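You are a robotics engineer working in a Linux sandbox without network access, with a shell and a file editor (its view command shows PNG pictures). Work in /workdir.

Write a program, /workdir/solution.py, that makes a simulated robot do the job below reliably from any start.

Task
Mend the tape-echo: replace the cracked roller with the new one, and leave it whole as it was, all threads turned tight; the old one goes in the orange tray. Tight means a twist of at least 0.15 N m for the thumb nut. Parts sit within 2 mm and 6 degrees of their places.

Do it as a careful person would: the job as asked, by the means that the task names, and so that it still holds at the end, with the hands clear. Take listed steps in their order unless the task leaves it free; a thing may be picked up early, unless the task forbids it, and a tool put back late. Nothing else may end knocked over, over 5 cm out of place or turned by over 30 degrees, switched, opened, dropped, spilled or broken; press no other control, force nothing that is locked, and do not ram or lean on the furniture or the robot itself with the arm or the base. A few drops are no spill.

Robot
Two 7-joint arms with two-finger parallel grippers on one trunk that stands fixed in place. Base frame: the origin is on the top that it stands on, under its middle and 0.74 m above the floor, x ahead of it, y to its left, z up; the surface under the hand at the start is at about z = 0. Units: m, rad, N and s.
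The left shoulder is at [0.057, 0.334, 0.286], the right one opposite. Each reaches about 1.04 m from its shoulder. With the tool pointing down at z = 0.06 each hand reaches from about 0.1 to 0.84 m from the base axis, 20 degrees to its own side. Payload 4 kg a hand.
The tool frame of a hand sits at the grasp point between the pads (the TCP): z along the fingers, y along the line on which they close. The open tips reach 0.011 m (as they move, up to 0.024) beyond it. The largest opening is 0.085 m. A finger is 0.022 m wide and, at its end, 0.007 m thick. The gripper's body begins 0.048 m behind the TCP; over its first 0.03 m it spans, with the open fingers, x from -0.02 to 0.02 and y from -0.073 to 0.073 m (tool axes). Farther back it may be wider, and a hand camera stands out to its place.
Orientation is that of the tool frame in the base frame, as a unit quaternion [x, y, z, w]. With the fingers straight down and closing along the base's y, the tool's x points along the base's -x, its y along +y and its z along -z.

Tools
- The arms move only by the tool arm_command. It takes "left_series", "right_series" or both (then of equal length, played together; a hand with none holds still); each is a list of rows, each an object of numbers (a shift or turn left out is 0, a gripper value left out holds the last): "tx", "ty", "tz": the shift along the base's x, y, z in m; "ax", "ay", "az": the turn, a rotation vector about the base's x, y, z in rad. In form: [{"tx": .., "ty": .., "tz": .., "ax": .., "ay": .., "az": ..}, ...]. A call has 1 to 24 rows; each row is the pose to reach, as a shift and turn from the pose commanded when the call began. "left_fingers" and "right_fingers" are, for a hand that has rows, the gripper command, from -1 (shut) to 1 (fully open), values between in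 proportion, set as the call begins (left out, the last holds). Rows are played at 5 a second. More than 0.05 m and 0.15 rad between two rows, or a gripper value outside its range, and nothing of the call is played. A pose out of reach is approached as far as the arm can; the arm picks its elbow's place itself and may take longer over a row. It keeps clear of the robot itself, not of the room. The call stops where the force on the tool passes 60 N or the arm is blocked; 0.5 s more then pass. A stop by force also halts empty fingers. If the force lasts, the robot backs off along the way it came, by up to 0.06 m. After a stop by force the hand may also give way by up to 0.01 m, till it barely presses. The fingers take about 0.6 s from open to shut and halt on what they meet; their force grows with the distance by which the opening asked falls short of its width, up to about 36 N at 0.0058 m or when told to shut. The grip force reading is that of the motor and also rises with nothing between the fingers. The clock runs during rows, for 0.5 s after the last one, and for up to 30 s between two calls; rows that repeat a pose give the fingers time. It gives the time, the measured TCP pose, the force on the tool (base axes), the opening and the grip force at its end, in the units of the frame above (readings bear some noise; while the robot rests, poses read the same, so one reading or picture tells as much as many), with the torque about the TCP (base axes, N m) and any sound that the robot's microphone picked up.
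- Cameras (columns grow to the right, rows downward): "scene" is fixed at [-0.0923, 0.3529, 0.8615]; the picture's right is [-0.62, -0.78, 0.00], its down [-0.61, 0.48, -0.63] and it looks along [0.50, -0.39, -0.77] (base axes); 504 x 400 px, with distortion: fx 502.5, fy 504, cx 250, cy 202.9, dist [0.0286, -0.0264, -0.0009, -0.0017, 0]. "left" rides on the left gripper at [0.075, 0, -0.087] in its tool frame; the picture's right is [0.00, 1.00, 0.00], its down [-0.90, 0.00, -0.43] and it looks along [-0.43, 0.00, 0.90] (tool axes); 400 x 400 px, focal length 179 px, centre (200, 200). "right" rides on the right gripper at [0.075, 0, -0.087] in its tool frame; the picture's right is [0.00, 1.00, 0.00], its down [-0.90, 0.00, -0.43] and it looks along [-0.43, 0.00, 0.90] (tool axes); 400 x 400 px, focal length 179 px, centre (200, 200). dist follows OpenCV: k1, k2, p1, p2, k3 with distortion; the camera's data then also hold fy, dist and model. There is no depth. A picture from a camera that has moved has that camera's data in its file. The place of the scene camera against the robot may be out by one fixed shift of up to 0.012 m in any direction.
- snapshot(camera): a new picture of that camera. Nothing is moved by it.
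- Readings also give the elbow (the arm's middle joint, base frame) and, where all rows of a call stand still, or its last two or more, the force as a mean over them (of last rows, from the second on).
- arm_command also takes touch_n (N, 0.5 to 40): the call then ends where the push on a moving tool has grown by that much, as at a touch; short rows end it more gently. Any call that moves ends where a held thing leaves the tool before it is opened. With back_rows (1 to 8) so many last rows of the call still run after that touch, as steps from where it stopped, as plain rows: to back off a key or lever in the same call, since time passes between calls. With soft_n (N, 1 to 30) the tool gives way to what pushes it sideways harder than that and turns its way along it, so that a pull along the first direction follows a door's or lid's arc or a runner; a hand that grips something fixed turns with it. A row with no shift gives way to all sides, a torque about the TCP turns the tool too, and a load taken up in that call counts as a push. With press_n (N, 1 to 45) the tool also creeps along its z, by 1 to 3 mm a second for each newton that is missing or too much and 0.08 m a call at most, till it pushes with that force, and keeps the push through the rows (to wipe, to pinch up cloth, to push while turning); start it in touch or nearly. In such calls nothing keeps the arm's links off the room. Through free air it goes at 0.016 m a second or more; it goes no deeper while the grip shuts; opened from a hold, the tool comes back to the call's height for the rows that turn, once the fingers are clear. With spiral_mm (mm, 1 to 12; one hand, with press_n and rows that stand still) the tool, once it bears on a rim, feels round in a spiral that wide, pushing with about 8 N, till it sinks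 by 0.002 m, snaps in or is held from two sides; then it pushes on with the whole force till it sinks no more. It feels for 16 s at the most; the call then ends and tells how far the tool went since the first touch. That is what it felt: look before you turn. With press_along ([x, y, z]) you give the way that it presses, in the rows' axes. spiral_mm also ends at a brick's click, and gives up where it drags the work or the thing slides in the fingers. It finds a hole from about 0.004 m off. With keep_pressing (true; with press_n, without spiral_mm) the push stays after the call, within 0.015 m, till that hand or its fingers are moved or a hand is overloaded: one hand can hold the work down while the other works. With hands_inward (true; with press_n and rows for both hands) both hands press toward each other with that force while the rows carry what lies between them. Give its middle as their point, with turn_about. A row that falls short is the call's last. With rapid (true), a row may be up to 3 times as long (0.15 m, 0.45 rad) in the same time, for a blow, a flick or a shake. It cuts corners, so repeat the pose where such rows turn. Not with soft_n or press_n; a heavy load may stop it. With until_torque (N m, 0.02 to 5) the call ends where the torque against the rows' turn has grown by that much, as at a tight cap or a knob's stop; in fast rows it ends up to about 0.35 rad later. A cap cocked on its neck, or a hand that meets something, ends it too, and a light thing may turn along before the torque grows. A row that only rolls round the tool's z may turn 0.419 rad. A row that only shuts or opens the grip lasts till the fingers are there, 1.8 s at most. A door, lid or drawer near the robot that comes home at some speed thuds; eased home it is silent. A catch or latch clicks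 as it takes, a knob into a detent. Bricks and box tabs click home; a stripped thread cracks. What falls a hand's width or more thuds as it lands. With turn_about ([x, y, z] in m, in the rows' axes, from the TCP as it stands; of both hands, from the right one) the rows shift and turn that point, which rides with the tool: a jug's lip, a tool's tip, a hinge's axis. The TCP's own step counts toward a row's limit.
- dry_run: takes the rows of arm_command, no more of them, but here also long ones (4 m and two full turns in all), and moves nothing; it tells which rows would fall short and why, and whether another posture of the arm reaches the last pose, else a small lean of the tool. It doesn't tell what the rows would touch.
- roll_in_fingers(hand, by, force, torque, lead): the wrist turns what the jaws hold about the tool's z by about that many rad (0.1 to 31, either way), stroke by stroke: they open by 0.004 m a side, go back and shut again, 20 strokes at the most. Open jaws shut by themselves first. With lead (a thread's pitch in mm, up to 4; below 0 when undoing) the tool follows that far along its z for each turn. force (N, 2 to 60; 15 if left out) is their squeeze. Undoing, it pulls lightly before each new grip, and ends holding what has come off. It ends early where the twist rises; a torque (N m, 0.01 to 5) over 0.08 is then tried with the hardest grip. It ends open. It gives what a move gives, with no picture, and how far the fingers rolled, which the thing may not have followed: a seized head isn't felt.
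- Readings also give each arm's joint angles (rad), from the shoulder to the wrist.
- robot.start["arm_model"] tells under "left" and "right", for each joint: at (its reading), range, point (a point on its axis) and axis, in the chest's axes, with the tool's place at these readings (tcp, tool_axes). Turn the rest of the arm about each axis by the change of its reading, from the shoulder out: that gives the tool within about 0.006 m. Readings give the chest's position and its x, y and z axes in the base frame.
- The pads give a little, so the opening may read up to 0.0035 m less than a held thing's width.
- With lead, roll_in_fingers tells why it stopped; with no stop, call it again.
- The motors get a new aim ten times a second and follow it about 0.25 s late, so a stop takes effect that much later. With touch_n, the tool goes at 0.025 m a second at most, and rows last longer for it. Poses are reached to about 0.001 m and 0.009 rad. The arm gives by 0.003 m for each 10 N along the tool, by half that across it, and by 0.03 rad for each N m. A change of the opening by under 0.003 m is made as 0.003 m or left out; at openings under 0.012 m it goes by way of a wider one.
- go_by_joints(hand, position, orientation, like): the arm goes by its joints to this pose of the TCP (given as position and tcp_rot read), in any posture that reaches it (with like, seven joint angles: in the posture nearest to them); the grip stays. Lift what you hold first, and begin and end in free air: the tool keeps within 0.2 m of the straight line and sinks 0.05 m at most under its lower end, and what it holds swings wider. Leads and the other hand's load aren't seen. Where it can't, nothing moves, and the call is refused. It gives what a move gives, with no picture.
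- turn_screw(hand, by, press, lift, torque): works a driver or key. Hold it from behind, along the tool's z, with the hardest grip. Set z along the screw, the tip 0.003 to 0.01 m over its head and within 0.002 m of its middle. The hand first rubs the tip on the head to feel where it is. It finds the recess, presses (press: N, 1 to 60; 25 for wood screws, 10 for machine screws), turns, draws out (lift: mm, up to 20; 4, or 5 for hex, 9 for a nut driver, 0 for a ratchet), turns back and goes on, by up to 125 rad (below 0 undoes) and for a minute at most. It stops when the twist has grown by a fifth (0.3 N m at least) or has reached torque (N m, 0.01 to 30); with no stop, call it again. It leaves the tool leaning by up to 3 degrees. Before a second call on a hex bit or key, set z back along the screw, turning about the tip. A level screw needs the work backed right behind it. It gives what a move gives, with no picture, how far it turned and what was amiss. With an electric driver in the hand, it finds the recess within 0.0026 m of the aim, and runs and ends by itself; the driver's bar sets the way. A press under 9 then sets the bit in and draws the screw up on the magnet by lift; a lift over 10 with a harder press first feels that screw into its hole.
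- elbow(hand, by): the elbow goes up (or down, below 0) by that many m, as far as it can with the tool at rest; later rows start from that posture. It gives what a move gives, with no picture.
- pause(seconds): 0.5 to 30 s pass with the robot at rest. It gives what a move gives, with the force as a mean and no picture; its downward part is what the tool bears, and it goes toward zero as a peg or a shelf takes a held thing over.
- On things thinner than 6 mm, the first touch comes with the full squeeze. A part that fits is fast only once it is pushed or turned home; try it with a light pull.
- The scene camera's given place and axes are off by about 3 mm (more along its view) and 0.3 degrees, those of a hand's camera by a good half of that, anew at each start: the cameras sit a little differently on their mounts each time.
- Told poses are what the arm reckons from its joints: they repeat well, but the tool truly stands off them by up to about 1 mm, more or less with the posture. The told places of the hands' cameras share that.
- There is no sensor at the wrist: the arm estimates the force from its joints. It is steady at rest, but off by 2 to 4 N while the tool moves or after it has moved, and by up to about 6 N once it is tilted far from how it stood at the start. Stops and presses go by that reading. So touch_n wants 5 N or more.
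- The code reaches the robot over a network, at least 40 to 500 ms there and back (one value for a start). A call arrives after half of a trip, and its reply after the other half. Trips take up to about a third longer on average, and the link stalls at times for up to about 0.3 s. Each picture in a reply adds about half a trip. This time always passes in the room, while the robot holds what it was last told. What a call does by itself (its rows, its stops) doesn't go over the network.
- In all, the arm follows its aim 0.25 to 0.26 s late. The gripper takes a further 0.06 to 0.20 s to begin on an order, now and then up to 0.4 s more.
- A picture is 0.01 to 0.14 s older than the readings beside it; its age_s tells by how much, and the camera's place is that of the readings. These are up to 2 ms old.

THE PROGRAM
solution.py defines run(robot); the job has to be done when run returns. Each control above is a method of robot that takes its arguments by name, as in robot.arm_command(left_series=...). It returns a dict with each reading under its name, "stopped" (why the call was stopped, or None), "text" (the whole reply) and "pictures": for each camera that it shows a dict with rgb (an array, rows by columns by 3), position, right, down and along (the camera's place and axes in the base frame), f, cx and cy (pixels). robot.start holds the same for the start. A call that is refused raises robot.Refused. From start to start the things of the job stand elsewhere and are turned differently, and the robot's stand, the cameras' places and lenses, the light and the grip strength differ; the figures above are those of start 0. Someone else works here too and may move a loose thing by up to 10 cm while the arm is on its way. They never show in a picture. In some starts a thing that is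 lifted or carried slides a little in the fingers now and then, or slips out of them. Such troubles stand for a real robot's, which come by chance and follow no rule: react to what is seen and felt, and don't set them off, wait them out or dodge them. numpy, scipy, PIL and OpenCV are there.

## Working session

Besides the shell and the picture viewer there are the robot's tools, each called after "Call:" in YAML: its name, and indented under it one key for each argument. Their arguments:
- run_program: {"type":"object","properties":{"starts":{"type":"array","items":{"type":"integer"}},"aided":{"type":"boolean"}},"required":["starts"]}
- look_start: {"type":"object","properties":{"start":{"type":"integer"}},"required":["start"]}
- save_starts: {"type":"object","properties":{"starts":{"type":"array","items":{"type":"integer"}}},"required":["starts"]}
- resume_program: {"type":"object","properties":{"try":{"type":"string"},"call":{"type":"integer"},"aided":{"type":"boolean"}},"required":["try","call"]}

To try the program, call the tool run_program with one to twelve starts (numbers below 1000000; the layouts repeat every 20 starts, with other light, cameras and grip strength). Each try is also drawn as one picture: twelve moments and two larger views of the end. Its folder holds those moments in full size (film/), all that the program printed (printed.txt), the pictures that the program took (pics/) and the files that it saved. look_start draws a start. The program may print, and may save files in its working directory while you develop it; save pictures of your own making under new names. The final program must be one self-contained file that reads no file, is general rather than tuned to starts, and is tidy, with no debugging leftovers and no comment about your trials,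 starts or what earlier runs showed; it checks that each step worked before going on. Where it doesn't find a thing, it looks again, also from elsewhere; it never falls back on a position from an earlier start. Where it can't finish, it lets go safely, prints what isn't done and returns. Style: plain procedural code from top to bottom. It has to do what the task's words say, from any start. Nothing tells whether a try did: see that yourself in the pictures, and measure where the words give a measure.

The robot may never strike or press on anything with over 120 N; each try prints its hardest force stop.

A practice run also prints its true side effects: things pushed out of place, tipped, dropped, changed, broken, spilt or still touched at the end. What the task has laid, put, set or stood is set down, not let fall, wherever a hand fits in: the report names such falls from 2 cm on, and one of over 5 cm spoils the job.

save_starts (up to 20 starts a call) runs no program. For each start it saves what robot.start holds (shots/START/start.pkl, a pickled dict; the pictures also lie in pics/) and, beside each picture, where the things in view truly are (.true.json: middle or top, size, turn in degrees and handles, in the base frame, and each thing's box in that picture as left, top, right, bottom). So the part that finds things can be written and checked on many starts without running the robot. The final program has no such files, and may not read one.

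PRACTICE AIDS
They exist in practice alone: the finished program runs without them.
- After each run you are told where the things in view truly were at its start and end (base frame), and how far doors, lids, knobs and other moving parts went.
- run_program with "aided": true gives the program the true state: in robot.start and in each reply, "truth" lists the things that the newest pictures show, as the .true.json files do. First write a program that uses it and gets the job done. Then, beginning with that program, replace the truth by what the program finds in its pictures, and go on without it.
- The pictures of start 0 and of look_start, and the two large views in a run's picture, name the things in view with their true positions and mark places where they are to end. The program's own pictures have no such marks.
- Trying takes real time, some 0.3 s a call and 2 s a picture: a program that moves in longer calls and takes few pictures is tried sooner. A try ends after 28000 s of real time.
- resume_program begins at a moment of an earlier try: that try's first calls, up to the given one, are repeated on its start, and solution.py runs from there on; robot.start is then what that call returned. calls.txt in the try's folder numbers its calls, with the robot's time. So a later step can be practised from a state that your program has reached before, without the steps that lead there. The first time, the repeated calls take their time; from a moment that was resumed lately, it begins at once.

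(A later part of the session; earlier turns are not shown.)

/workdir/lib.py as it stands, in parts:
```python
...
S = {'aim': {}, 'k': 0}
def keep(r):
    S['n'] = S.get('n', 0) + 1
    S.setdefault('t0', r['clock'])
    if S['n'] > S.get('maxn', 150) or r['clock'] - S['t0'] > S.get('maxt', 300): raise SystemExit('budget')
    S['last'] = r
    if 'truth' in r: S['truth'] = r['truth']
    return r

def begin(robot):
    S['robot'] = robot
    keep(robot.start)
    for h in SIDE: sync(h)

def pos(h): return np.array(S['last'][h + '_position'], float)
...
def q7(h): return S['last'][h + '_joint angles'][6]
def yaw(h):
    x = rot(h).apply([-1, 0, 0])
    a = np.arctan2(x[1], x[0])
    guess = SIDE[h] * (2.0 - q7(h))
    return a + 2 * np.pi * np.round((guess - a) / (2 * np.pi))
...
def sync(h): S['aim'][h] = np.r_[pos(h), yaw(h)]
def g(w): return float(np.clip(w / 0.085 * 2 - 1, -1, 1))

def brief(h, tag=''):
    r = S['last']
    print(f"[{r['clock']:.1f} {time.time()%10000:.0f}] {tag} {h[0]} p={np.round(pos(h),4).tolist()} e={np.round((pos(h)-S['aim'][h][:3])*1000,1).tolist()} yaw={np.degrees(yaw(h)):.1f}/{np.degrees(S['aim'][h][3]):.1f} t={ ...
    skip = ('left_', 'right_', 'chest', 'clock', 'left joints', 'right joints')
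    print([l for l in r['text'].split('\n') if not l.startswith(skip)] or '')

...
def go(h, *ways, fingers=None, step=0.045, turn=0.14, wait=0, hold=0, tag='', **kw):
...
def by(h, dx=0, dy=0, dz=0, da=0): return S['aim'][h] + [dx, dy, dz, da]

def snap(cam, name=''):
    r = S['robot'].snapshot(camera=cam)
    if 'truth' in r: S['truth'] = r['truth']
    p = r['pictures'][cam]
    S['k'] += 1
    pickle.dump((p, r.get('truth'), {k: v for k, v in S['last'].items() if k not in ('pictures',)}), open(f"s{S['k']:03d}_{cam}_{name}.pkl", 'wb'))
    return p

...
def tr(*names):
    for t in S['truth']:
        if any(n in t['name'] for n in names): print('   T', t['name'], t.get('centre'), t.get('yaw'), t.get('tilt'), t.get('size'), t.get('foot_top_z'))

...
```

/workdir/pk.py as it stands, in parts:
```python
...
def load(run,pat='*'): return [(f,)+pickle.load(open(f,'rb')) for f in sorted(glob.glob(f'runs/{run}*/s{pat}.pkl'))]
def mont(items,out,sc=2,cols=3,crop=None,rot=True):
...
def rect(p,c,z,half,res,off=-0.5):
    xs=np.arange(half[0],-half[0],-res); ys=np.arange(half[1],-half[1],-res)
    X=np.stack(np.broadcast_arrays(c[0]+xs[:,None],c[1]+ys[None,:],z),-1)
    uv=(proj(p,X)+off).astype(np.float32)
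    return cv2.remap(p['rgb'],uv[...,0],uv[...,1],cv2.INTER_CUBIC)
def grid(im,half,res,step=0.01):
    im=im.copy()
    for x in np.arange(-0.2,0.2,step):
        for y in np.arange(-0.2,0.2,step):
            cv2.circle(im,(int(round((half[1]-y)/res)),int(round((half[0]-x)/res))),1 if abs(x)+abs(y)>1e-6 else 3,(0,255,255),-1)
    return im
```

View /workdir/v/a.png

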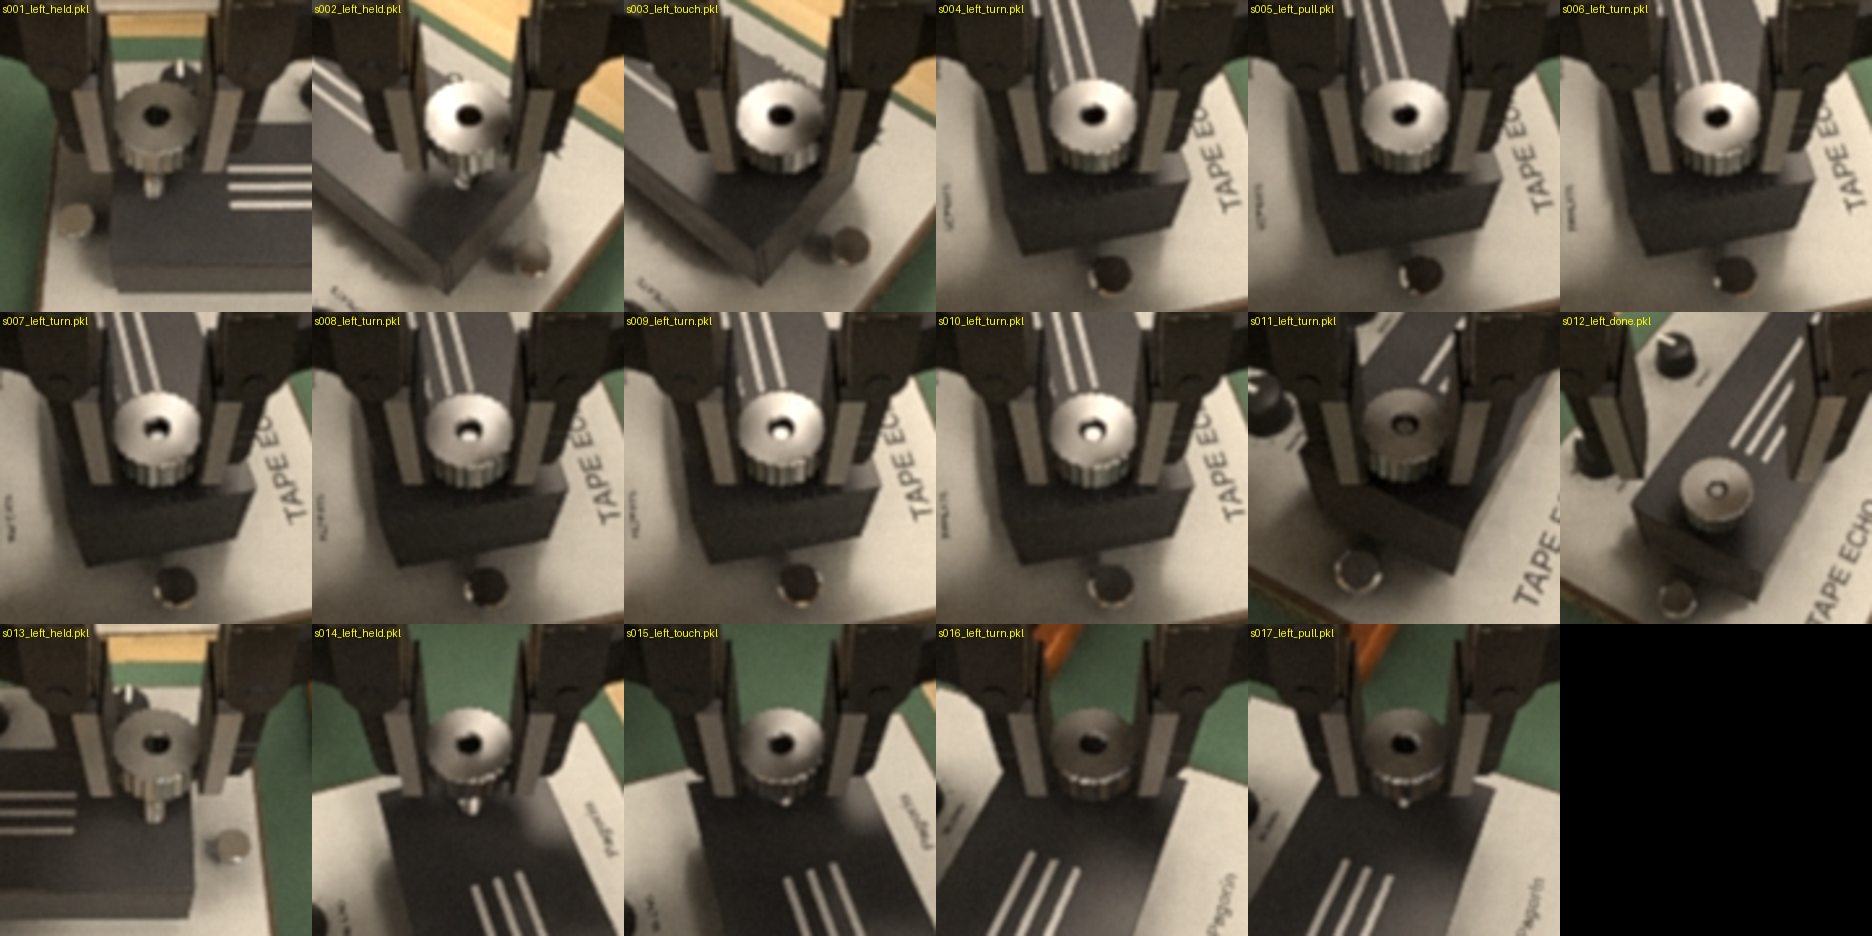

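```bash
cd /workdir; cat > e9.py <<'EOF'
def run(robot):
    begin(robot); S['maxn'] = 160; S['maxt'] = 400
    h = 'left'; s = 1
    n = np.array([0.2632, -0.0616])
    y0 = yaw(h) + s * q7(h)
    go(h, [*n, 0.145, yaw(h)], tag='up')
    lo, hi = np.radians(-68), np.radians(252)
    go(h, [*n, 0.145, hi], turn=0.41, tag='wind')
    m = n + [0.002, -0.0015]
    go(h, [*m, 0.14, hi], tag='near'); tr('nut')
    go(h, [*m, 0.125, hi], step=0.004, touch_n=5, tag='touch'); tr('nut')
    go(h, by(h), hold=1, press_n=8, spiral_mm=4, tag='spiral'); tr('nut'); print(S['last']['text'][-400:])
    go(h, by(h), hold=2, tag='rest'); tr('nut')
    n = pos(h)[:2]
    z = pos(h)[2]
    for k in range(5):
        z -= 0.0009
        r = go(h, [*n, z, lo], fingers=-1, wait=2 if k else 0, turn=0.41, tag='do'); snap(h, 'turn'); tr('nut')
        if k == 0:
            go(h, [*n, z + 0.005, lo], hold=1, tag='pull'); snap(h, 'pull'); tr('nut')
            go(h, [*n, z + 0.002, lo], tag='unpull')
            z += 0.002
        if k < 4: go(h, [*n, z, hi], fingers=g(0.034), wait=2, turn=0.41, tag='back')
    go(h, [*n, z, 1.5], fingers=g(0.034), wait=2, turn=0.41, tag='back')
    for i in range(2):
        r = keep(S['robot'].roll_in_fingers(hand=h, by=15, torque=0.25, lead=1)); sync(h); brief(h, 'roll'); snap(h, 'turn'); tr('nut')
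    for tq in (0.25, 0.4, 0.6, 0.8, 1.1):
        go(h, by(h), fingers=-1, hold=2, tag='grip')
        go(h, by(h, da=-0.5), turn=0.04, until_torque=tq, tag=f'tq {tq}')
        go(h, by(h), hold=2, tag='rest')
        go(h, by(h), fingers=g(0.034), hold=2, tag='open'); snap(h, 'turn'); tr('nut')
        go(h, by(h, da=0.3), turn=0.3)
    go(h, by(h, dz=0.035)); snap(h, 'done'); tr('nut')
EOF
cat lib.py e9.py > solution.py; python3 mock.py 0 | tail -1 | cut -c1-200
```

```text
calls 44 clock 91.99999999999993
```

Call:
resume_program:
  try: "010_start0"
  call: 256
  aided: true

```text
start 0: the program ran to its end; ended at 621 s after 60 calls; force stops 0; side effects: none; picture: runs/011_start0/film.png
truly, at the start (base frame, m): new roller middle [0.368, 0.181, 0.015], turned -14.0 degrees; head cover middle [0.263, 0.02, 0.079], turned -90.0 degrees; thumb nut middle [0.263, 0.102, 0.105], turned -90.0 degrees; thumb nut middle [0.263, -0.062, 0.105], turned -90.0 degrees; orange tray top [0.37, -0.205, 0.013], turned -90.0 degrees; leaflet middle [0.554, -0.048, 0.133], turned -88.0 degrees; echo blend knob middle [0.334, -0.05, 0.067], turned to 0.0 degrees (shut -135.0, open 135.0); scrap tray middle [0.37, -0.205, 0.021], turned -90.0 degrees; echo speed knob middle [0.334, 0.02, 0.067], turned to 0.0 degrees (shut -135.0, open 135.0); echo repeats knob middle [0.334, 0.09, 0.067], turned to 0.0 degrees (shut -135.0, open 135.0); tape echo middle [0.275, 0.02, 0.06], turned -90.0 degrees; green parts board middle [0.285, 0.02, 0.005], turned -90.0 degrees; drum key middle [0.779, 0.349, 0.066], turned -70.0 degrees; drum tension gauge middle [0.81, 0.21, 0.112], turned -90.0 degrees
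truly, at the end (base frame, m): head cover middle [0.264, 0.021, 0.079], turned -90.0 degrees; thumb nut middle [0.263, 0.102, 0.105], turned -169.0 degrees; thumb nut middle [0.263, -0.062, 0.105], turned -18.0 degrees; cracked roller middle [0.37, -0.205, 0.019], turned -65.0 degrees; orange tray top [0.37, -0.205, 0.013], turned -90.0 degrees; echo blend knob middle [0.334, -0.05, 0.067], turned to -0.0 degrees (shut -135.0, open 135.0); echo speed knob middle [0.334, 0.02, 0.067], turned to -0.0 degrees (shut -135.0, open 135.0); tape echo middle [0.275, 0.02, 0.06], turned -90.0 degrees; green parts board middle [0.285, 0.02, 0.005], turned -90.0 degrees; echo repeats knob middle [0.334, 0.09, 0.067], turned to -0.0 degrees (shut -135.0, open 135.0); scrap tray middle [0.37, -0.205, 0.021], turned -90.0 degrees; leaflet middle [0.554, -0.048, 0.133], turned -88.0 degrees
truly, parts that move: echo blend knob turns from -135 (shut) to 135 (open) degrees: 0 at the start, 0 to 0 on the way, -0 at the end; echo speed knob turns from -135 (shut) to 135 (open) degrees: 0 at the start, 0 to 0 on the way, -0 at the end; echo repeats knob turns from -135 (shut) to 135 (open) degrees: 0 at the start, 0 to 0 on the way, -0 at the end
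w=91.4/91.3 t=[0.6, -0.1] q7=0.278 el=[0.2, 0.16, 0.64] F=[-1.1, 0.8, 0.3] Mz=-0.05 gap=0.0336 ff=0.1 
[603.2 4818] grip l p=[0.2625, -0.0619, 0.1241] e=[-0.3, -0.1, -0.1] yaw=91.4/91.3 t=[0.6, -0.1] q7=0.276 el=[0.2, 0.16, 0.64] F=[-0.5, 1.1, 0.4] Mz=-0.05 gap=0.0232 ff=36.3 
[607.6 4832] tq 0.8 l p=[0.2626, -0.0622, 0.1243] e=[-0.2, -0.4, 0.1] yaw=62.9/62.6 t=[0.4, -0.3] q7=0.675 el=[0.22, 0.17, 0.64] F=[-1.0, 2.2, 0.7] Mz=-0.1 gap=0.0235 ff=35.9 
[608.8 4837] rest l p=[0.2626, -0.0622, 0.1243] e=[-0.2, -0.4, 0.1] yaw=62.9/62.6 t=[0.4, -0.4] q7=0.677 el=[0.22, 0.17, 0.64] F=[-1.4, 2.7, 1.3] Mz=-0.13 gap=0.0235 ff=35.6 
[610.3 4840] open l p=[0.2626, -0.0622, 0.1242] e=[-0.2, -0.4, 0.0] yaw=62.9/62.6 t=[0.4, -0.4] q7=0.677 el=[0.22, 0.17, 0.64] F=[-0.8, 2.2, 0.0] Mz=-0.08 gap=0.0344 ff=0.1 
   T thumb nut [0.263, 0.102, 0.105] -169.0 0 [0.024, 0.024, 0.014] [0.098, 0.112]
   T thumb nut [0.263, -0.062, 0.105] -17.0 0 [0.024, 0.024, 0.014] [0.098, 0.112]
[611.7 4842]  l p=[0.263, -0.0619, 0.1244] e=[0.2, -0.1, 0.2] yaw=79.9/79.8 t=[0.5, -0.2] q7=0.438 el=[0.21, 0.16, 0.64] F=[-1.2, 0.9, 1.2] Mz=-0.01 gap=0.0344 ff=0.0 
[613.2 4846] grip l p=[0.2628, -0.0617, 0.1242] e=[0.0, 0.1, 0.0] yaw=79.9/79.8 t=[0.5, -0.0] q7=0.436 el=[0.21, 0.16, 0.64] F=[-2.3, 1.3, 1.4] Mz=0.1 gap=0.0235 ff=36.3 
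[616.4 4857] tq 1.1 l p=[0.2627, -0.0618, 0.1242] e=[-0.1, 0.0, 0.0] yaw=51.8/51.2 t=[0.3, -0.3] q7=0.833 el=[0.23, 0.17, 0.64] F=[-3.0, -0.1, -0.4] Mz=0.39 gap=0.0235 ff=35.7 
[617.6 4861] rest l p=[0.2627, -0.0618, 0.1242] e=[-0.1, 0.0, 0.0] yaw=51.4/51.2 t=[0.3, -0.4] q7=0.836 el=[0.23, 0.17, 0.64] F=[-2.5, -0.1, -0.4] Mz=0.25 gap=0.0235 ff=35.7 
[619.0 4864] open l p=[0.2627, -0.0618, 0.1241] e=[-0.1, 0.0, -0.1] yaw=51.4/51.2 t=[0.3, -0.4] q7=0.838 el=[0.23, 0.17, 0.64] F=[-2.8, 0.7, -0.4] Mz=0.06 gap=0.0344 ff=0.0 
   T thumb nut [0.263, 0.102, 0.105] -169.0 0 [0.024, 0.024, 0.014] [0.098, 0.112]
   T thumb nut [0.263, -0.062, 0.105] -18.0 0 [0.024, 0.024, 0.014] [0.098, 0.112]
[620.1 4866]  l p=[0.2628, -0.0617, 0.1244] e=[0.0, 0.1, 0.2] yaw=68.6/68.4 t=[0.5, -0.2] q7=0.597 el=[0.22, 0.17, 0.64] F=[-0.9, 1.9, -1.3] Mz=0.08 gap=0.0344 ff=0.0 
[621.0 4867]  l p=[0.2633, -0.062, 0.1597] e=[0.5, -0.2, 0.5] yaw=68.5/68.4 t=[0.4, -0.2] q7=0.625 el=[0.2, 0.18, 0.65] F=[-1.3, 0.7, 0.1] Mz=0.03 gap=0.0344 ff=0.0 
   T thumb nut [0.263, 0.102, 0.105] -169.0 0 [0.024, 0.024, 0.014] [0.098, 0.112]
   T thumb nut [0.263, -0.062, 0.105] -18.0 0 [0.024, 0.024, 0.014] [0.098, 0.112]
```

```bash
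cd /workdir; cat runs/011_start0/printed.txt | grep -v "0.102, 0.105" | sed -e 's/el=\[[^]]*\]//' -e 's/ t=\[[^]]*\]//' | cut -c1-420
```

```text
[445.2 4452] up l p=[0.2632, -0.0619, 0.1443] e=[0.0, -0.3, -0.7] yaw=-68.8/-68.8 q7=2.375  F=[-0.3, 2.0, -1.1] Mz=-0.06 gap=0.0241 ff=35.9 
[450.2 4459] wind l p=[0.263, -0.0619, 0.1447] e=[-0.2, -0.3, -0.3] yaw=252.2/252.0 q7=-1.517  F=[0.7, -0.5, -1.4] Mz=0.02 gap=0.0241 ff=35.9 
[451.0 4460] near l p=[0.265, -0.0641, 0.1403] e=[-0.2, -1.0, 0.3] yaw=252.0/252.0 q7=-1.51  F=[0.4, 0.8, -0.7] Mz=-0.06 gap=0.0241 ff=35.4 
   T thumb nut [0.265, -0.064, 0.122] 14.0 0 [0.024, 0.024, 0.014] [0.115, 0.129]
[452.2 4462] touch l p=[0.2655, -0.0633, 0.1353] e=[0.3, -0.2, 10.3] yaw=252.0/252.0 q7=-1.504  F=[-0.1, 0.8, 0.4] Mz=-0.07 gap=0.0241 ff=35.8 ["stopped in row 3 (left hand): the force on the tool changed by as much as was asked; the commanded pose now lies on the row's line, as far along as the tool got"]
   T thumb nut [0.266, -0.063, 0.117] 14.0 0 [0.024, 0.024, 0.014] [0.11, 0.124]
[456.1 4475] spiral l p=[0.2626, -0.0619, 0.1284] e=[-2.9, 1.4, -6.9] yaw=251.9/252.0 q7=-1.497  F=[0.4, 0.0, 0.0] Mz=-0.11 gap=0.0241 ff=35.9 ['the left tool went since the first touch: [-0.0028, 0.0016, -0.0067]', 'stopped in row 2 (left hand): it sank and bears again, or is held from two sides; the commanded pose is now the measured one']
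   T thumb nut [0.263, -0.062, 0.111] 14.0 0 [0.024, 0.024, 0.014] [0.104, 0.118]
42]
right_elbow: [0.1041, -0.3741, 0.7019]
left joints allow a turn about the tool's z of: [6.283, 0.0]
the left tool went since the first touch: [-0.0028, 0.0016, -0.0067]
chest position: [-0.0, 0.0002, 0.2859]
chest axes: [[1.0, 0.0, 0.0], [0.0, 1.0, 0.0], [0.0, 0.0, 1.0]]
stopped in row 2 (left hand): it sank and bears again, or is held from two sides; the commanded pose is now the measured one
[457.3 4477] rest l p=[0.2626, -0.0619, 0.1284] e=[0.0, 0.0, 0.0] yaw=251.9/251.9 q7=-1.496  F=[0.2, 0.2, -0.4] Mz=-0.11 gap=0.0241 ff=35.3 
   T thumb nut [0.263, -0.062, 0.111] 14.0 0 [0.024, 0.024, 0.014] [0.104, 0.118]
[462.1 4491] do l p=[0.2629, -0.0621, 0.1275] e=[0.3, -0.2, 0.0] yaw=-68.2/-68.0 q7=2.29  F=[-1.0, 3.0, -1.5] Mz=-0.04 gap=0.0241 ff=35.5 
   T thumb nut [0.263, -0.062, 0.11] 55.0 0 [0.024, 0.024, 0.014] [0.103, 0.117]
[463.2 4495] pull l p=[0.2629, -0.0621, 0.1275] e=[0.3, -0.2, -5.0] yaw=-68.0/-68.0 q7=2.288  F=[-0.3, -0.8, -15.1] Mz=-0.04 gap=0.0241 ff=36.1 
   T thumb nut [0.263, -0.062, 0.11] 55.0 0 [0.024, 0.024, 0.014] [0.103, 0.117]
[464.1 4500] unpull l p=[0.2629, -0.0621, 0.1275] e=[0.3, -0.2, -2.0] yaw=-68.0/-68.0 q7=2.288  F=[-0.6, 1.2, -8.5] Mz=-0.03 gap=0.0241 ff=35.9 
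[470.4 4508] back l p=[0.2625, -0.0619, 0.1295] e=[-0.1, 0.0, 0.0] yaw=252.2/252.0 q7=-1.56  F=[-1.0, 0.5, -0.9] Mz=0.08 gap=0.0344 ff=0.1 
[475.9 4529] do l p=[0.2628, -0.0623, 0.1287] e=[0.2, -0.4, 0.1] yaw=-68.1/-68.0 q7=2.344  F=[-0.7, 3.6, 0.2] Mz=0.04 gap=0.0232 ff=36.1 
   T thumb nut [0.263, -0.062, 0.109] 96.0 0 [0.024, 0.024, 0.014] [0.102, 0.116]
[481.6 4537] back l p=[0.2619, -0.062, 0.1289] e=[-0.7, -0.1, 0.3] yaw=252.3/252.0 q7=-1.562  F=[-1.2, 0.7, -0.8] Mz=-0.04 gap=0.0344 ff=0.0 
[487.2 4557] do l p=[0.2629, -0.0626, 0.1282] e=[0.3, -0.7, 0.5] yaw=-67.8/-68.0 q7=2.327  F=[0.7, 0.3, 0.2] Mz=-0.06 gap=0.0235 ff=35.9 
   T thumb nut [0.263, -0.062, 0.108] 135.0 0 [0.024, 0.024, 0.014] [0.101, 0.115]
[492.8 4565] back l p=[0.2626, -0.0619, 0.1281] e=[0.0, 0.0, 0.4] yaw=252.3/252.0 q7=-1.508  F=[-1.7, 1.3, 0.8] Mz=0.11 gap=0.0336 ff=0.0 
[498.3 4582] do l p=[0.2626, -0.0621, 0.1274] e=[0.0, -0.2, 0.6] yaw=-68.2/-68.0 q7=2.353  F=[-2.3, 1.2, -1.2] Mz=-0.04 gap=0.0241 ff=35.4 
   T thumb nut [0.263, -0.062, 0.107] 175.0 0 [0.024, 0.024, 0.014] [0.1, 0.114]
[503.9 4589] back l p=[0.2626, -0.0622, 0.1271] e=[0.0, -0.3, 0.3] yaw=251.9/252.0 q7=-1.494  F=[1.0, 1.5, 0.0] Mz=0.02 gap=0.0336 ff=0.1 
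[509.5 4611] do l p=[0.2631, -0.0625, 0.1261] e=[0.5, -0.6, 0.2] yaw=-68.0/-68.0 q7=2.377  F=[2.6, 0.0, 0.4] Mz=0.15 gap=0.0232 ff=36.1 
   T thumb nut [0.263, -0.062, 0.107] -143.0 0 [0.024, 0.024, 0.014] [0.1, 0.114]
[512.6 4617] back l p=[0.2629, -0.062, 0.1259] e=[0.3, -0.1, 0.0] yaw=86.3/85.9 q7=1.031  F=[-0.4, 2.2, 0.1] Mz=0.11 gap=0.0344 ff=0.0 
[566.4 4727] roll l p=[0.263, -0.0616, 0.1246] e=[0.0, 0.0, 0.0] yaw=89.3/89.3 q7=0.33  F=[-1.2, 0.0, -0.8] Mz=-0.1 gap=0.0353 ff=0.0 ['fingers rolled: 10.105', 'strokes: 6', 'stopped: the twist at the wrist rose to the torque asked for']
   T thumb nut [0.263, -0.062, 0.105] -13.0 0 [0.024, 0.024, 0.014] [0.098, 0.112]
[577.7 4752] roll l p=[0.2629, -0.0617, 0.1245] e=[0.0, 0.0, 0.0] yaw=87.6/87.6 q7=0.351  F=[-1.1, 1.7, -0.4] Mz=0.03 gap=0.0353 ff=0.1 ['fingers rolled: 0.0', 'strokes: 2', 'stopped: the twist at the wrist rose to the torque asked for']
   T thumb nut [0.263, -0.062, 0.105] -15.0 0 [0.024, 0.024, 0.014] [0.098, 0.112]
[579.4 4757] grip l p=[0.2629, -0.0617, 0.1245] e=[0.0, 0.0, 0.0] yaw=87.6/87.6 q7=0.351  F=[-1.7, 2.3, 1.2] Mz=0.01 gap=0.0232 ff=35.9 
[580.4 4760] tq 0.25 l p=[0.2629, -0.0617, 0.1245] e=[0.0, 0.0, 0.0] yaw=86.9/58.9 q7=0.358  F=[-1.4, 2.2, 0.2] Mz=0.05 gap=0.0235 ff=35.2 ['stopped in row 2 (left hand): the torque grew by the amount asked; the commanded pose is now the measured one']
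[581.6 4765] rest l p=[0.2629, -0.0617, 0.1245] e=[0.0, 0.0, 0.0] yaw=87.0/86.9 q7=0.356  F=[-1.6, 2.0, 0.0] Mz=0.08 gap=0.0232 ff=36.0 
[583.1 4768] open l p=[0.2629, -0.0616, 0.1245] e=[0.0, 0.1, 0.0] yaw=87.0/86.9 q7=0.356  F=[-1.4, 1.9, 0.0] Mz=0.09 gap=0.0344 ff=0.1 
   T thumb nut [0.263, -0.062, 0.105] -15.0 0 [0.024, 0.024, 0.014] [0.098, 0.112]
[584.2 4770]  l p=[0.2628, -0.062, 0.1251] e=[-0.1, -0.3, 0.6] yaw=104.5/104.1 q7=0.106  F=[-1.0, 0.4, -0.8] Mz=0.11 gap=0.0344 ff=0.0 
[585.6 4774] grip l p=[0.2629, -0.062, 0.1242] e=[0.0, -0.3, -0.3] yaw=104.4/104.1 q7=0.108  F=[-0.9, 0.8, 0.3] Mz=0.09 gap=0.0241 ff=35.7 
[588.6 4783] tq 0.4 l p=[0.2628, -0.0618, 0.1242] e=[-0.1, -0.1, -0.3] yaw=85.5/75.5 q7=0.368  F=[-1.7, 0.8, 1.0] Mz=-0.18 gap=0.0235 ff=35.8 ['stopped in row 11 (left hand): the torque grew by the amount asked; the commanded pose is now the measured one']
[589.8 4787] rest l p=[0.2628, -0.0618, 0.1242] e=[0.0, 0.0, 0.0] yaw=85.7/85.5 q7=0.367  F=[-0.9, 0.3, 0.0] Mz=-0.12 gap=0.0235 ff=35.8 
[591.2 4789] open l p=[0.2628, -0.0618, 0.1241] e=[0.0, 0.0, -0.1] yaw=85.7/85.5 q7=0.365  F=[-1.1, 0.3, 0.0] Mz=-0.14 gap=0.0344 ff=0.0 
   T thumb nut [0.263, -0.062, 0.105] -15.0 0 [0.024, 0.024, 0.014] [0.098, 0.112]
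[592.3 4791]  l p=[0.2626, -0.0615, 0.1236] e=[-0.2, 0.3, -0.6] yaw=103.0/102.7 q7=0.12  F=[-1.5, -1.5, -0.8] Mz=-0.01 gap=0.0344 ff=0.0 
[593.6 4794] grip l p=[0.2626, -0.0615, 0.1237] e=[-0.2, 0.3, -0.5] yaw=103.0/102.7 q7=0.12  F=[-1.3, -1.9, -0.7] Mz=-0.05 gap=0.0241 ff=35.7 
[598.0 4806] tq 0.6 l p=[0.2626, -0.0616, 0.1236] e=[-0.2, 0.2, -0.6] yaw=74.5/74.1 q7=0.517  F=[-1.8, 0.0, 1.5] Mz=0.14 gap=0.0241 ff=35.5 
[599.2 4810] rest l p=[0.2626, -0.0616, 0.1236] e=[-0.2, 0.2, -0.6] yaw=74.4/74.1 q7=0.518  F=[-1.7, -0.2, 1.1] Mz=0.03 gap=0.0241 ff=36.5 
[600.6 4813] open l p=[0.2626, -0.0616, 0.1236] e=[-0.2, 0.2, -0.6] yaw=74.4/74.1 q7=0.518  F=[-1.8, -0.2, 1.3] Mz=-0.04 gap=0.0336 ff=0.0 
   T thumb nut [0.263, -0.062, 0.105] -17.0 0 [0.024, 0.024, 0.014] [0.098, 0.112]
[601.8 4815]  l p=[0.2624, -0.0617, 0.1239] e=[-0.4, 0.1, -0.3] yaw=91.4/91.3 q7=0.278  F=[-1.1, 0.8, 0.3] Mz=-0.05 gap=0.0336 ff=0.1 
[603.2 4818] grip l p=[0.2625, -0.0619, 0.1241] e=[-0.3, -0.1, -0.1] yaw=91.4/91.3 q7=0.276  F=[-0.5, 1.1, 0.4] Mz=-0.05 gap=0.0232 ff=36.3 
[607.6 4832] tq 0.8 l p=[0.2626, -0.0622, 0.1243] e=[-0.2, -0.4, 0.1] yaw=62.9/62.6 q7=0.675  F=[-1.0, 2.2, 0.7] Mz=-0.1 gap=0.0235 ff=35.9 
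[608.8 4837] rest l p=[0.2626, -0.0622, 0.1243] e=[-0.2, -0.4, 0.1] yaw=62.9/62.6 q7=0.677  F=[-1.4, 2.7, 1.3] Mz=-0.13 gap=0.0235 ff=35.6 
[610.3 4840] open l p=[0.2626, -0.0622, 0.1242] e=[-0.2, -0.4, 0.0] yaw=62.9/62.6 q7=0.677  F=[-0.8, 2.2, 0.0] Mz=-0.08 gap=0.0344 ff=0.1 
   T thumb nut [0.263, -0.062, 0.105] -17.0 0 [0.024, 0.024, 0.014] [0.098, 0.112]
[611.7 4842]  l p=[0.263, -0.0619, 0.1244] e=[0.2, -0.1, 0.2] yaw=79.9/79.8 q7=0.438  F=[-1.2, 0.9, 1.2] Mz=-0.01 gap=0.0344 ff=0.0 
[613.2 4846] grip l p=[0.2628, -0.0617, 0.1242] e=[0.0, 0.1, 0.0] yaw=79.9/79.8 q7=0.436  F=[-2.3, 1.3, 1.4] Mz=0.1 gap=0.0235 ff=36.3 
[616.4 4857] tq 1.1 l p=[0.2627, -0.0618, 0.1242] e=[-0.1, 0.0, 0.0] yaw=51.8/51.2 q7=0.833  F=[-3.0, -0.1, -0.4] Mz=0.39 gap=0.0235 ff=35.7 
[617.6 4861] rest l p=[0.2627, -0.0618, 0.1242] e=[-0.1, 0.0, 0.0] yaw=51.4/51.2 q7=0.836  F=[-2.5, -0.1, -0.4] Mz=0.25 gap=0.0235 ff=35.7 
[619.0 4864] open l p=[0.2627, -0.0618, 0.1241] e=[-0.1, 0.0, -0.1] yaw=51.4/51.2 q7=0.838  F=[-2.8, 0.7, -0.4] Mz=0.06 gap=0.0344 ff=0.0 
   T thumb nut [0.263, -0.062, 0.105] -18.0 0 [0.024, 0.024, 0.014] [0.098, 0.112]
[620.1 4866]  l p=[0.2628, -0.0617, 0.1244] e=[0.0, 0.1, 0.2] yaw=68.6/68.4 q7=0.597  F=[-0.9, 1.9, -1.3] Mz=0.08 gap=0.0344 ff=0.0 
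[621.0 4867]  l p=[0.2633, -0.062, 0.1597] e=[0.5, -0.2, 0.5] yaw=68.5/68.4 q7=0.625  F=[-1.3, 0.7, 0.1] Mz=0.03 gap=0.0344 ff=0.0 
   T thumb nut [0.263, -0.062, 0.105] -18.0 0 [0.024, 0.024, 0.014] [0.098, 0.112]
```

```bash
cd /workdir; python3 -c "
from pk import *
items=[]
for k in (1,2,3,4,6,7,8,11,12,14,16,17):
    L=[(f,)+pickle.load(open(f,'rb')) for f in sorted(glob.glob(f'runs/007_start{k}/s*.pkl'))]
    for l in L[:2]: items.append((f'{k} '+l[0].split('/')[-1],l[1]['rgb']))
mont(items,'v/a.png',sc=0.8,cols=6)
import json
for k in range(20):
    T=json.load(open(f'shots/{k}/pics/000_scene.true.json'))['things']
    d={t['name']:t for t in T}
    print(k,[ (n,d[n]['centre'][:2],d[n]['yaw']) for n in ('tape echo','new roller','scrap tray') if n in d])
"
```

```text
0 [('tape echo', [0.275, 0.02], -90.0), ('new roller', [0.368, 0.181], -14.0), ('scrap tray', [0.37, -0.205], -90.0)]
1 [('tape echo', [0.275, -0.03], -90.0), ('new roller', [0.404, 0.07], -63.0), ('scrap tray', [0.37, -0.255], -90.0)]
2 [('tape echo', [0.275, 0.12], -90.0), ('new roller', [0.397, 0.255], 176.0), ('scrap tray', [0.37, -0.105], -90.0)]
3 [('tape echo', [0.275, 0.07], -90.0), ('new roller', [0.344, 0.244], -5.0), ('scrap tray', [0.37, -0.155], -90.0)]
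4 [('tape echo', [0.325, 0.07], -90.0), ('new roller', [0.462, 0.171], 36.0), ('scrap tray', [0.42, -0.155], -90.0)]
5 [('tape echo', [0.275, 0.02], -90.0), ('new roller', [0.396, 0.198], 121.0), ('scrap tray', [0.37, -0.205], -90.0)]
6 [('tape echo', [0.325, 0.07], -90.0), ('new roller', [0.449, 0.188], 109.0), ('scrap tray', [0.42, -0.155], -90.0)]
7 [('tape echo', [0.325, 0.07], -90.0), ('new roller', [0.442, 0.121], -23.0), ('scrap tray', [0.42, -0.155], -90.0)]
8 [('tape echo', [0.275, -0.08], -90.0), ('new roller', [0.414, 0.06], -91.0), ('scrap tray', [0.37, -0.305], -90.0)]
9 [('tape echo', [0.275, 0.02], -90.0), ('new roller', [0.389, 0.229], 12.0), ('scrap tray', [0.37, -0.205], -90.0)]
10 [('tape echo', [0.325, 0.07], -90.0), ('new roller', [0.447, 0.125], 146.0), ('scrap tray', [0.42, -0.155], -90.0)]
11 [('tape echo', [0.325, -0.08], -90.0), ('new roller', [0.461, 0.033], -145.0), ('scrap tray', [0.42, -0.305], -90.0)]
12 [('tape echo', [0.325, 0.07], -90.0), ('new roller', [0.42, 0.232], -36.0), ('scrap tray', [0.42, -0.155], -90.0)]
13 [('tape echo', [0.275, 0.02], -90.0), ('new roller', [0.419, 0.155], -47.0), ('scrap tray', [0.37, -0.205], -90.0)]
14 [('tape echo', [0.325, 0.07], -90.0), ('new roller', [0.443, 0.119], 93.0), ('scrap tray', [0.42, -0.155], -90.0)]
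15 [('tape echo', [0.275, 0.02], -90.0), ('new roller', [0.426, 0.215], -46.0), ('scrap tray', [0.37, -0.205], -90.0)]
16 [('tape echo', [0.325, -0.03], -90.0), ('new roller', [0.47, 0.164], 60.0), ('scrap tray', [0.42, -0.255], -90.0)]
17 [('tape echo', [0.325, 0.07], -90.0), ('new roller', [0.394, 0.237], 108.0), ('scrap tray', [0.42, -0.155], -90.0)]
18 [('tape echo', [0.325, 0.02], -90.0), ('new roller', [0.372, 0.218], -13.0), ('scrap tray', [0.42, -0.205], -90.0)]
19 [('tape echo', [0.325, 0.02], -90.0), ('new roller', [0.407, 0.22], -170.0), ('scrap tray', [0.42, -0.205], -90.0)]
```

View /workdir/v/a.png

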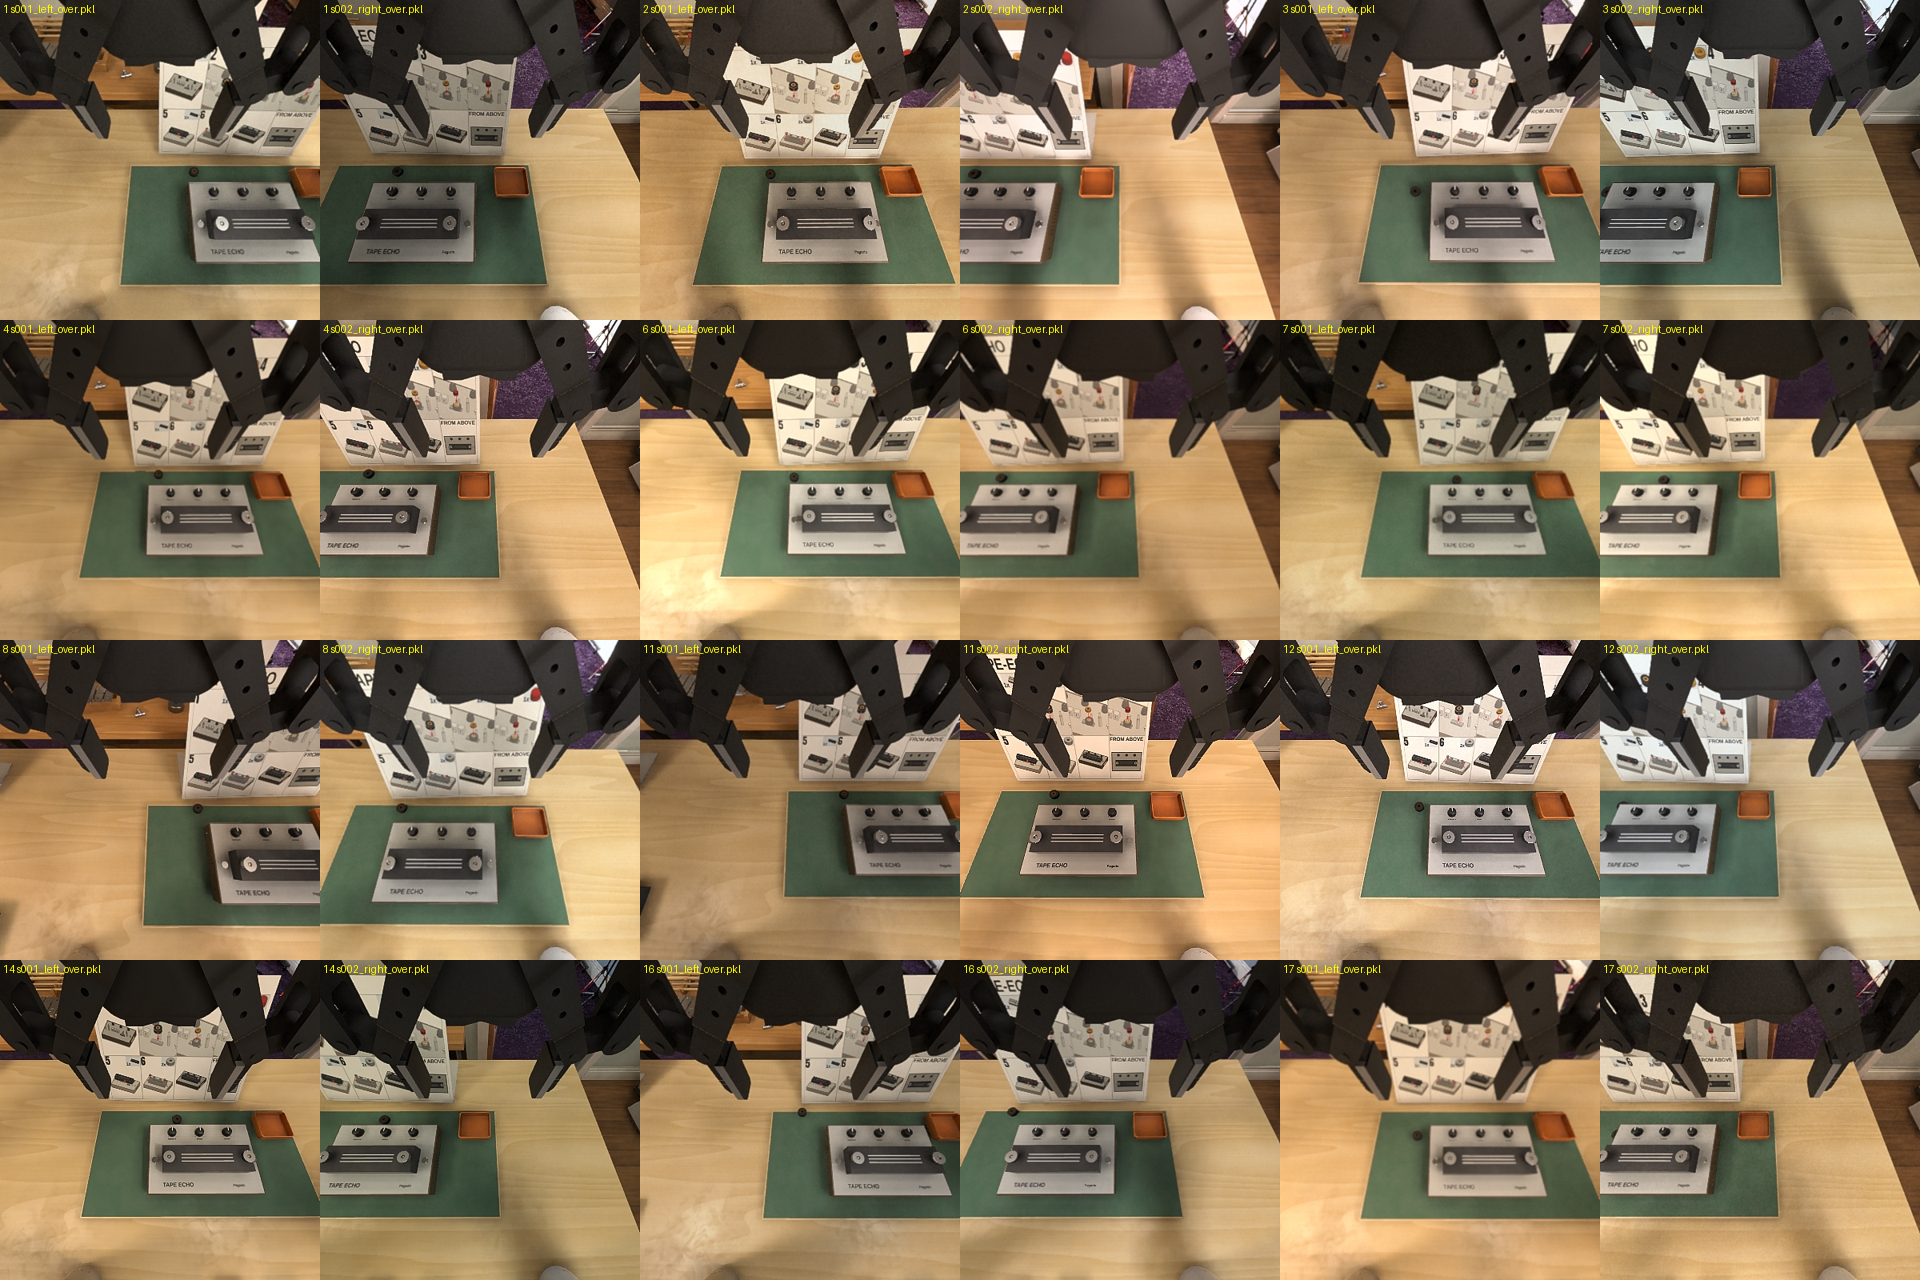

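```bash
cd /workdir; python3 -c "
from pk import *
items=[]
for k in (1,4,8,17):
    L=[(f,)+pickle.load(open(f,'rb')) for f in sorted(glob.glob(f'runs/007_start{k}/s*.pkl'))]
    for l in L[3:6]:
        c=[t for t in l[2] if t['name']=='tape echo'][0]['centre']
        im=rect(l[1],(c[0]-0.012,c[1]),0.098,(0.075,0.125),0.0004)
        items.append((f'{k} '+l[0].split('/')[-1],grid(im,(0.075,0.125),0.0004,0.02)))
mont(items,'v/a.png',sc=1,cols=3,rot=False)
"
```

```text
(no output)
```

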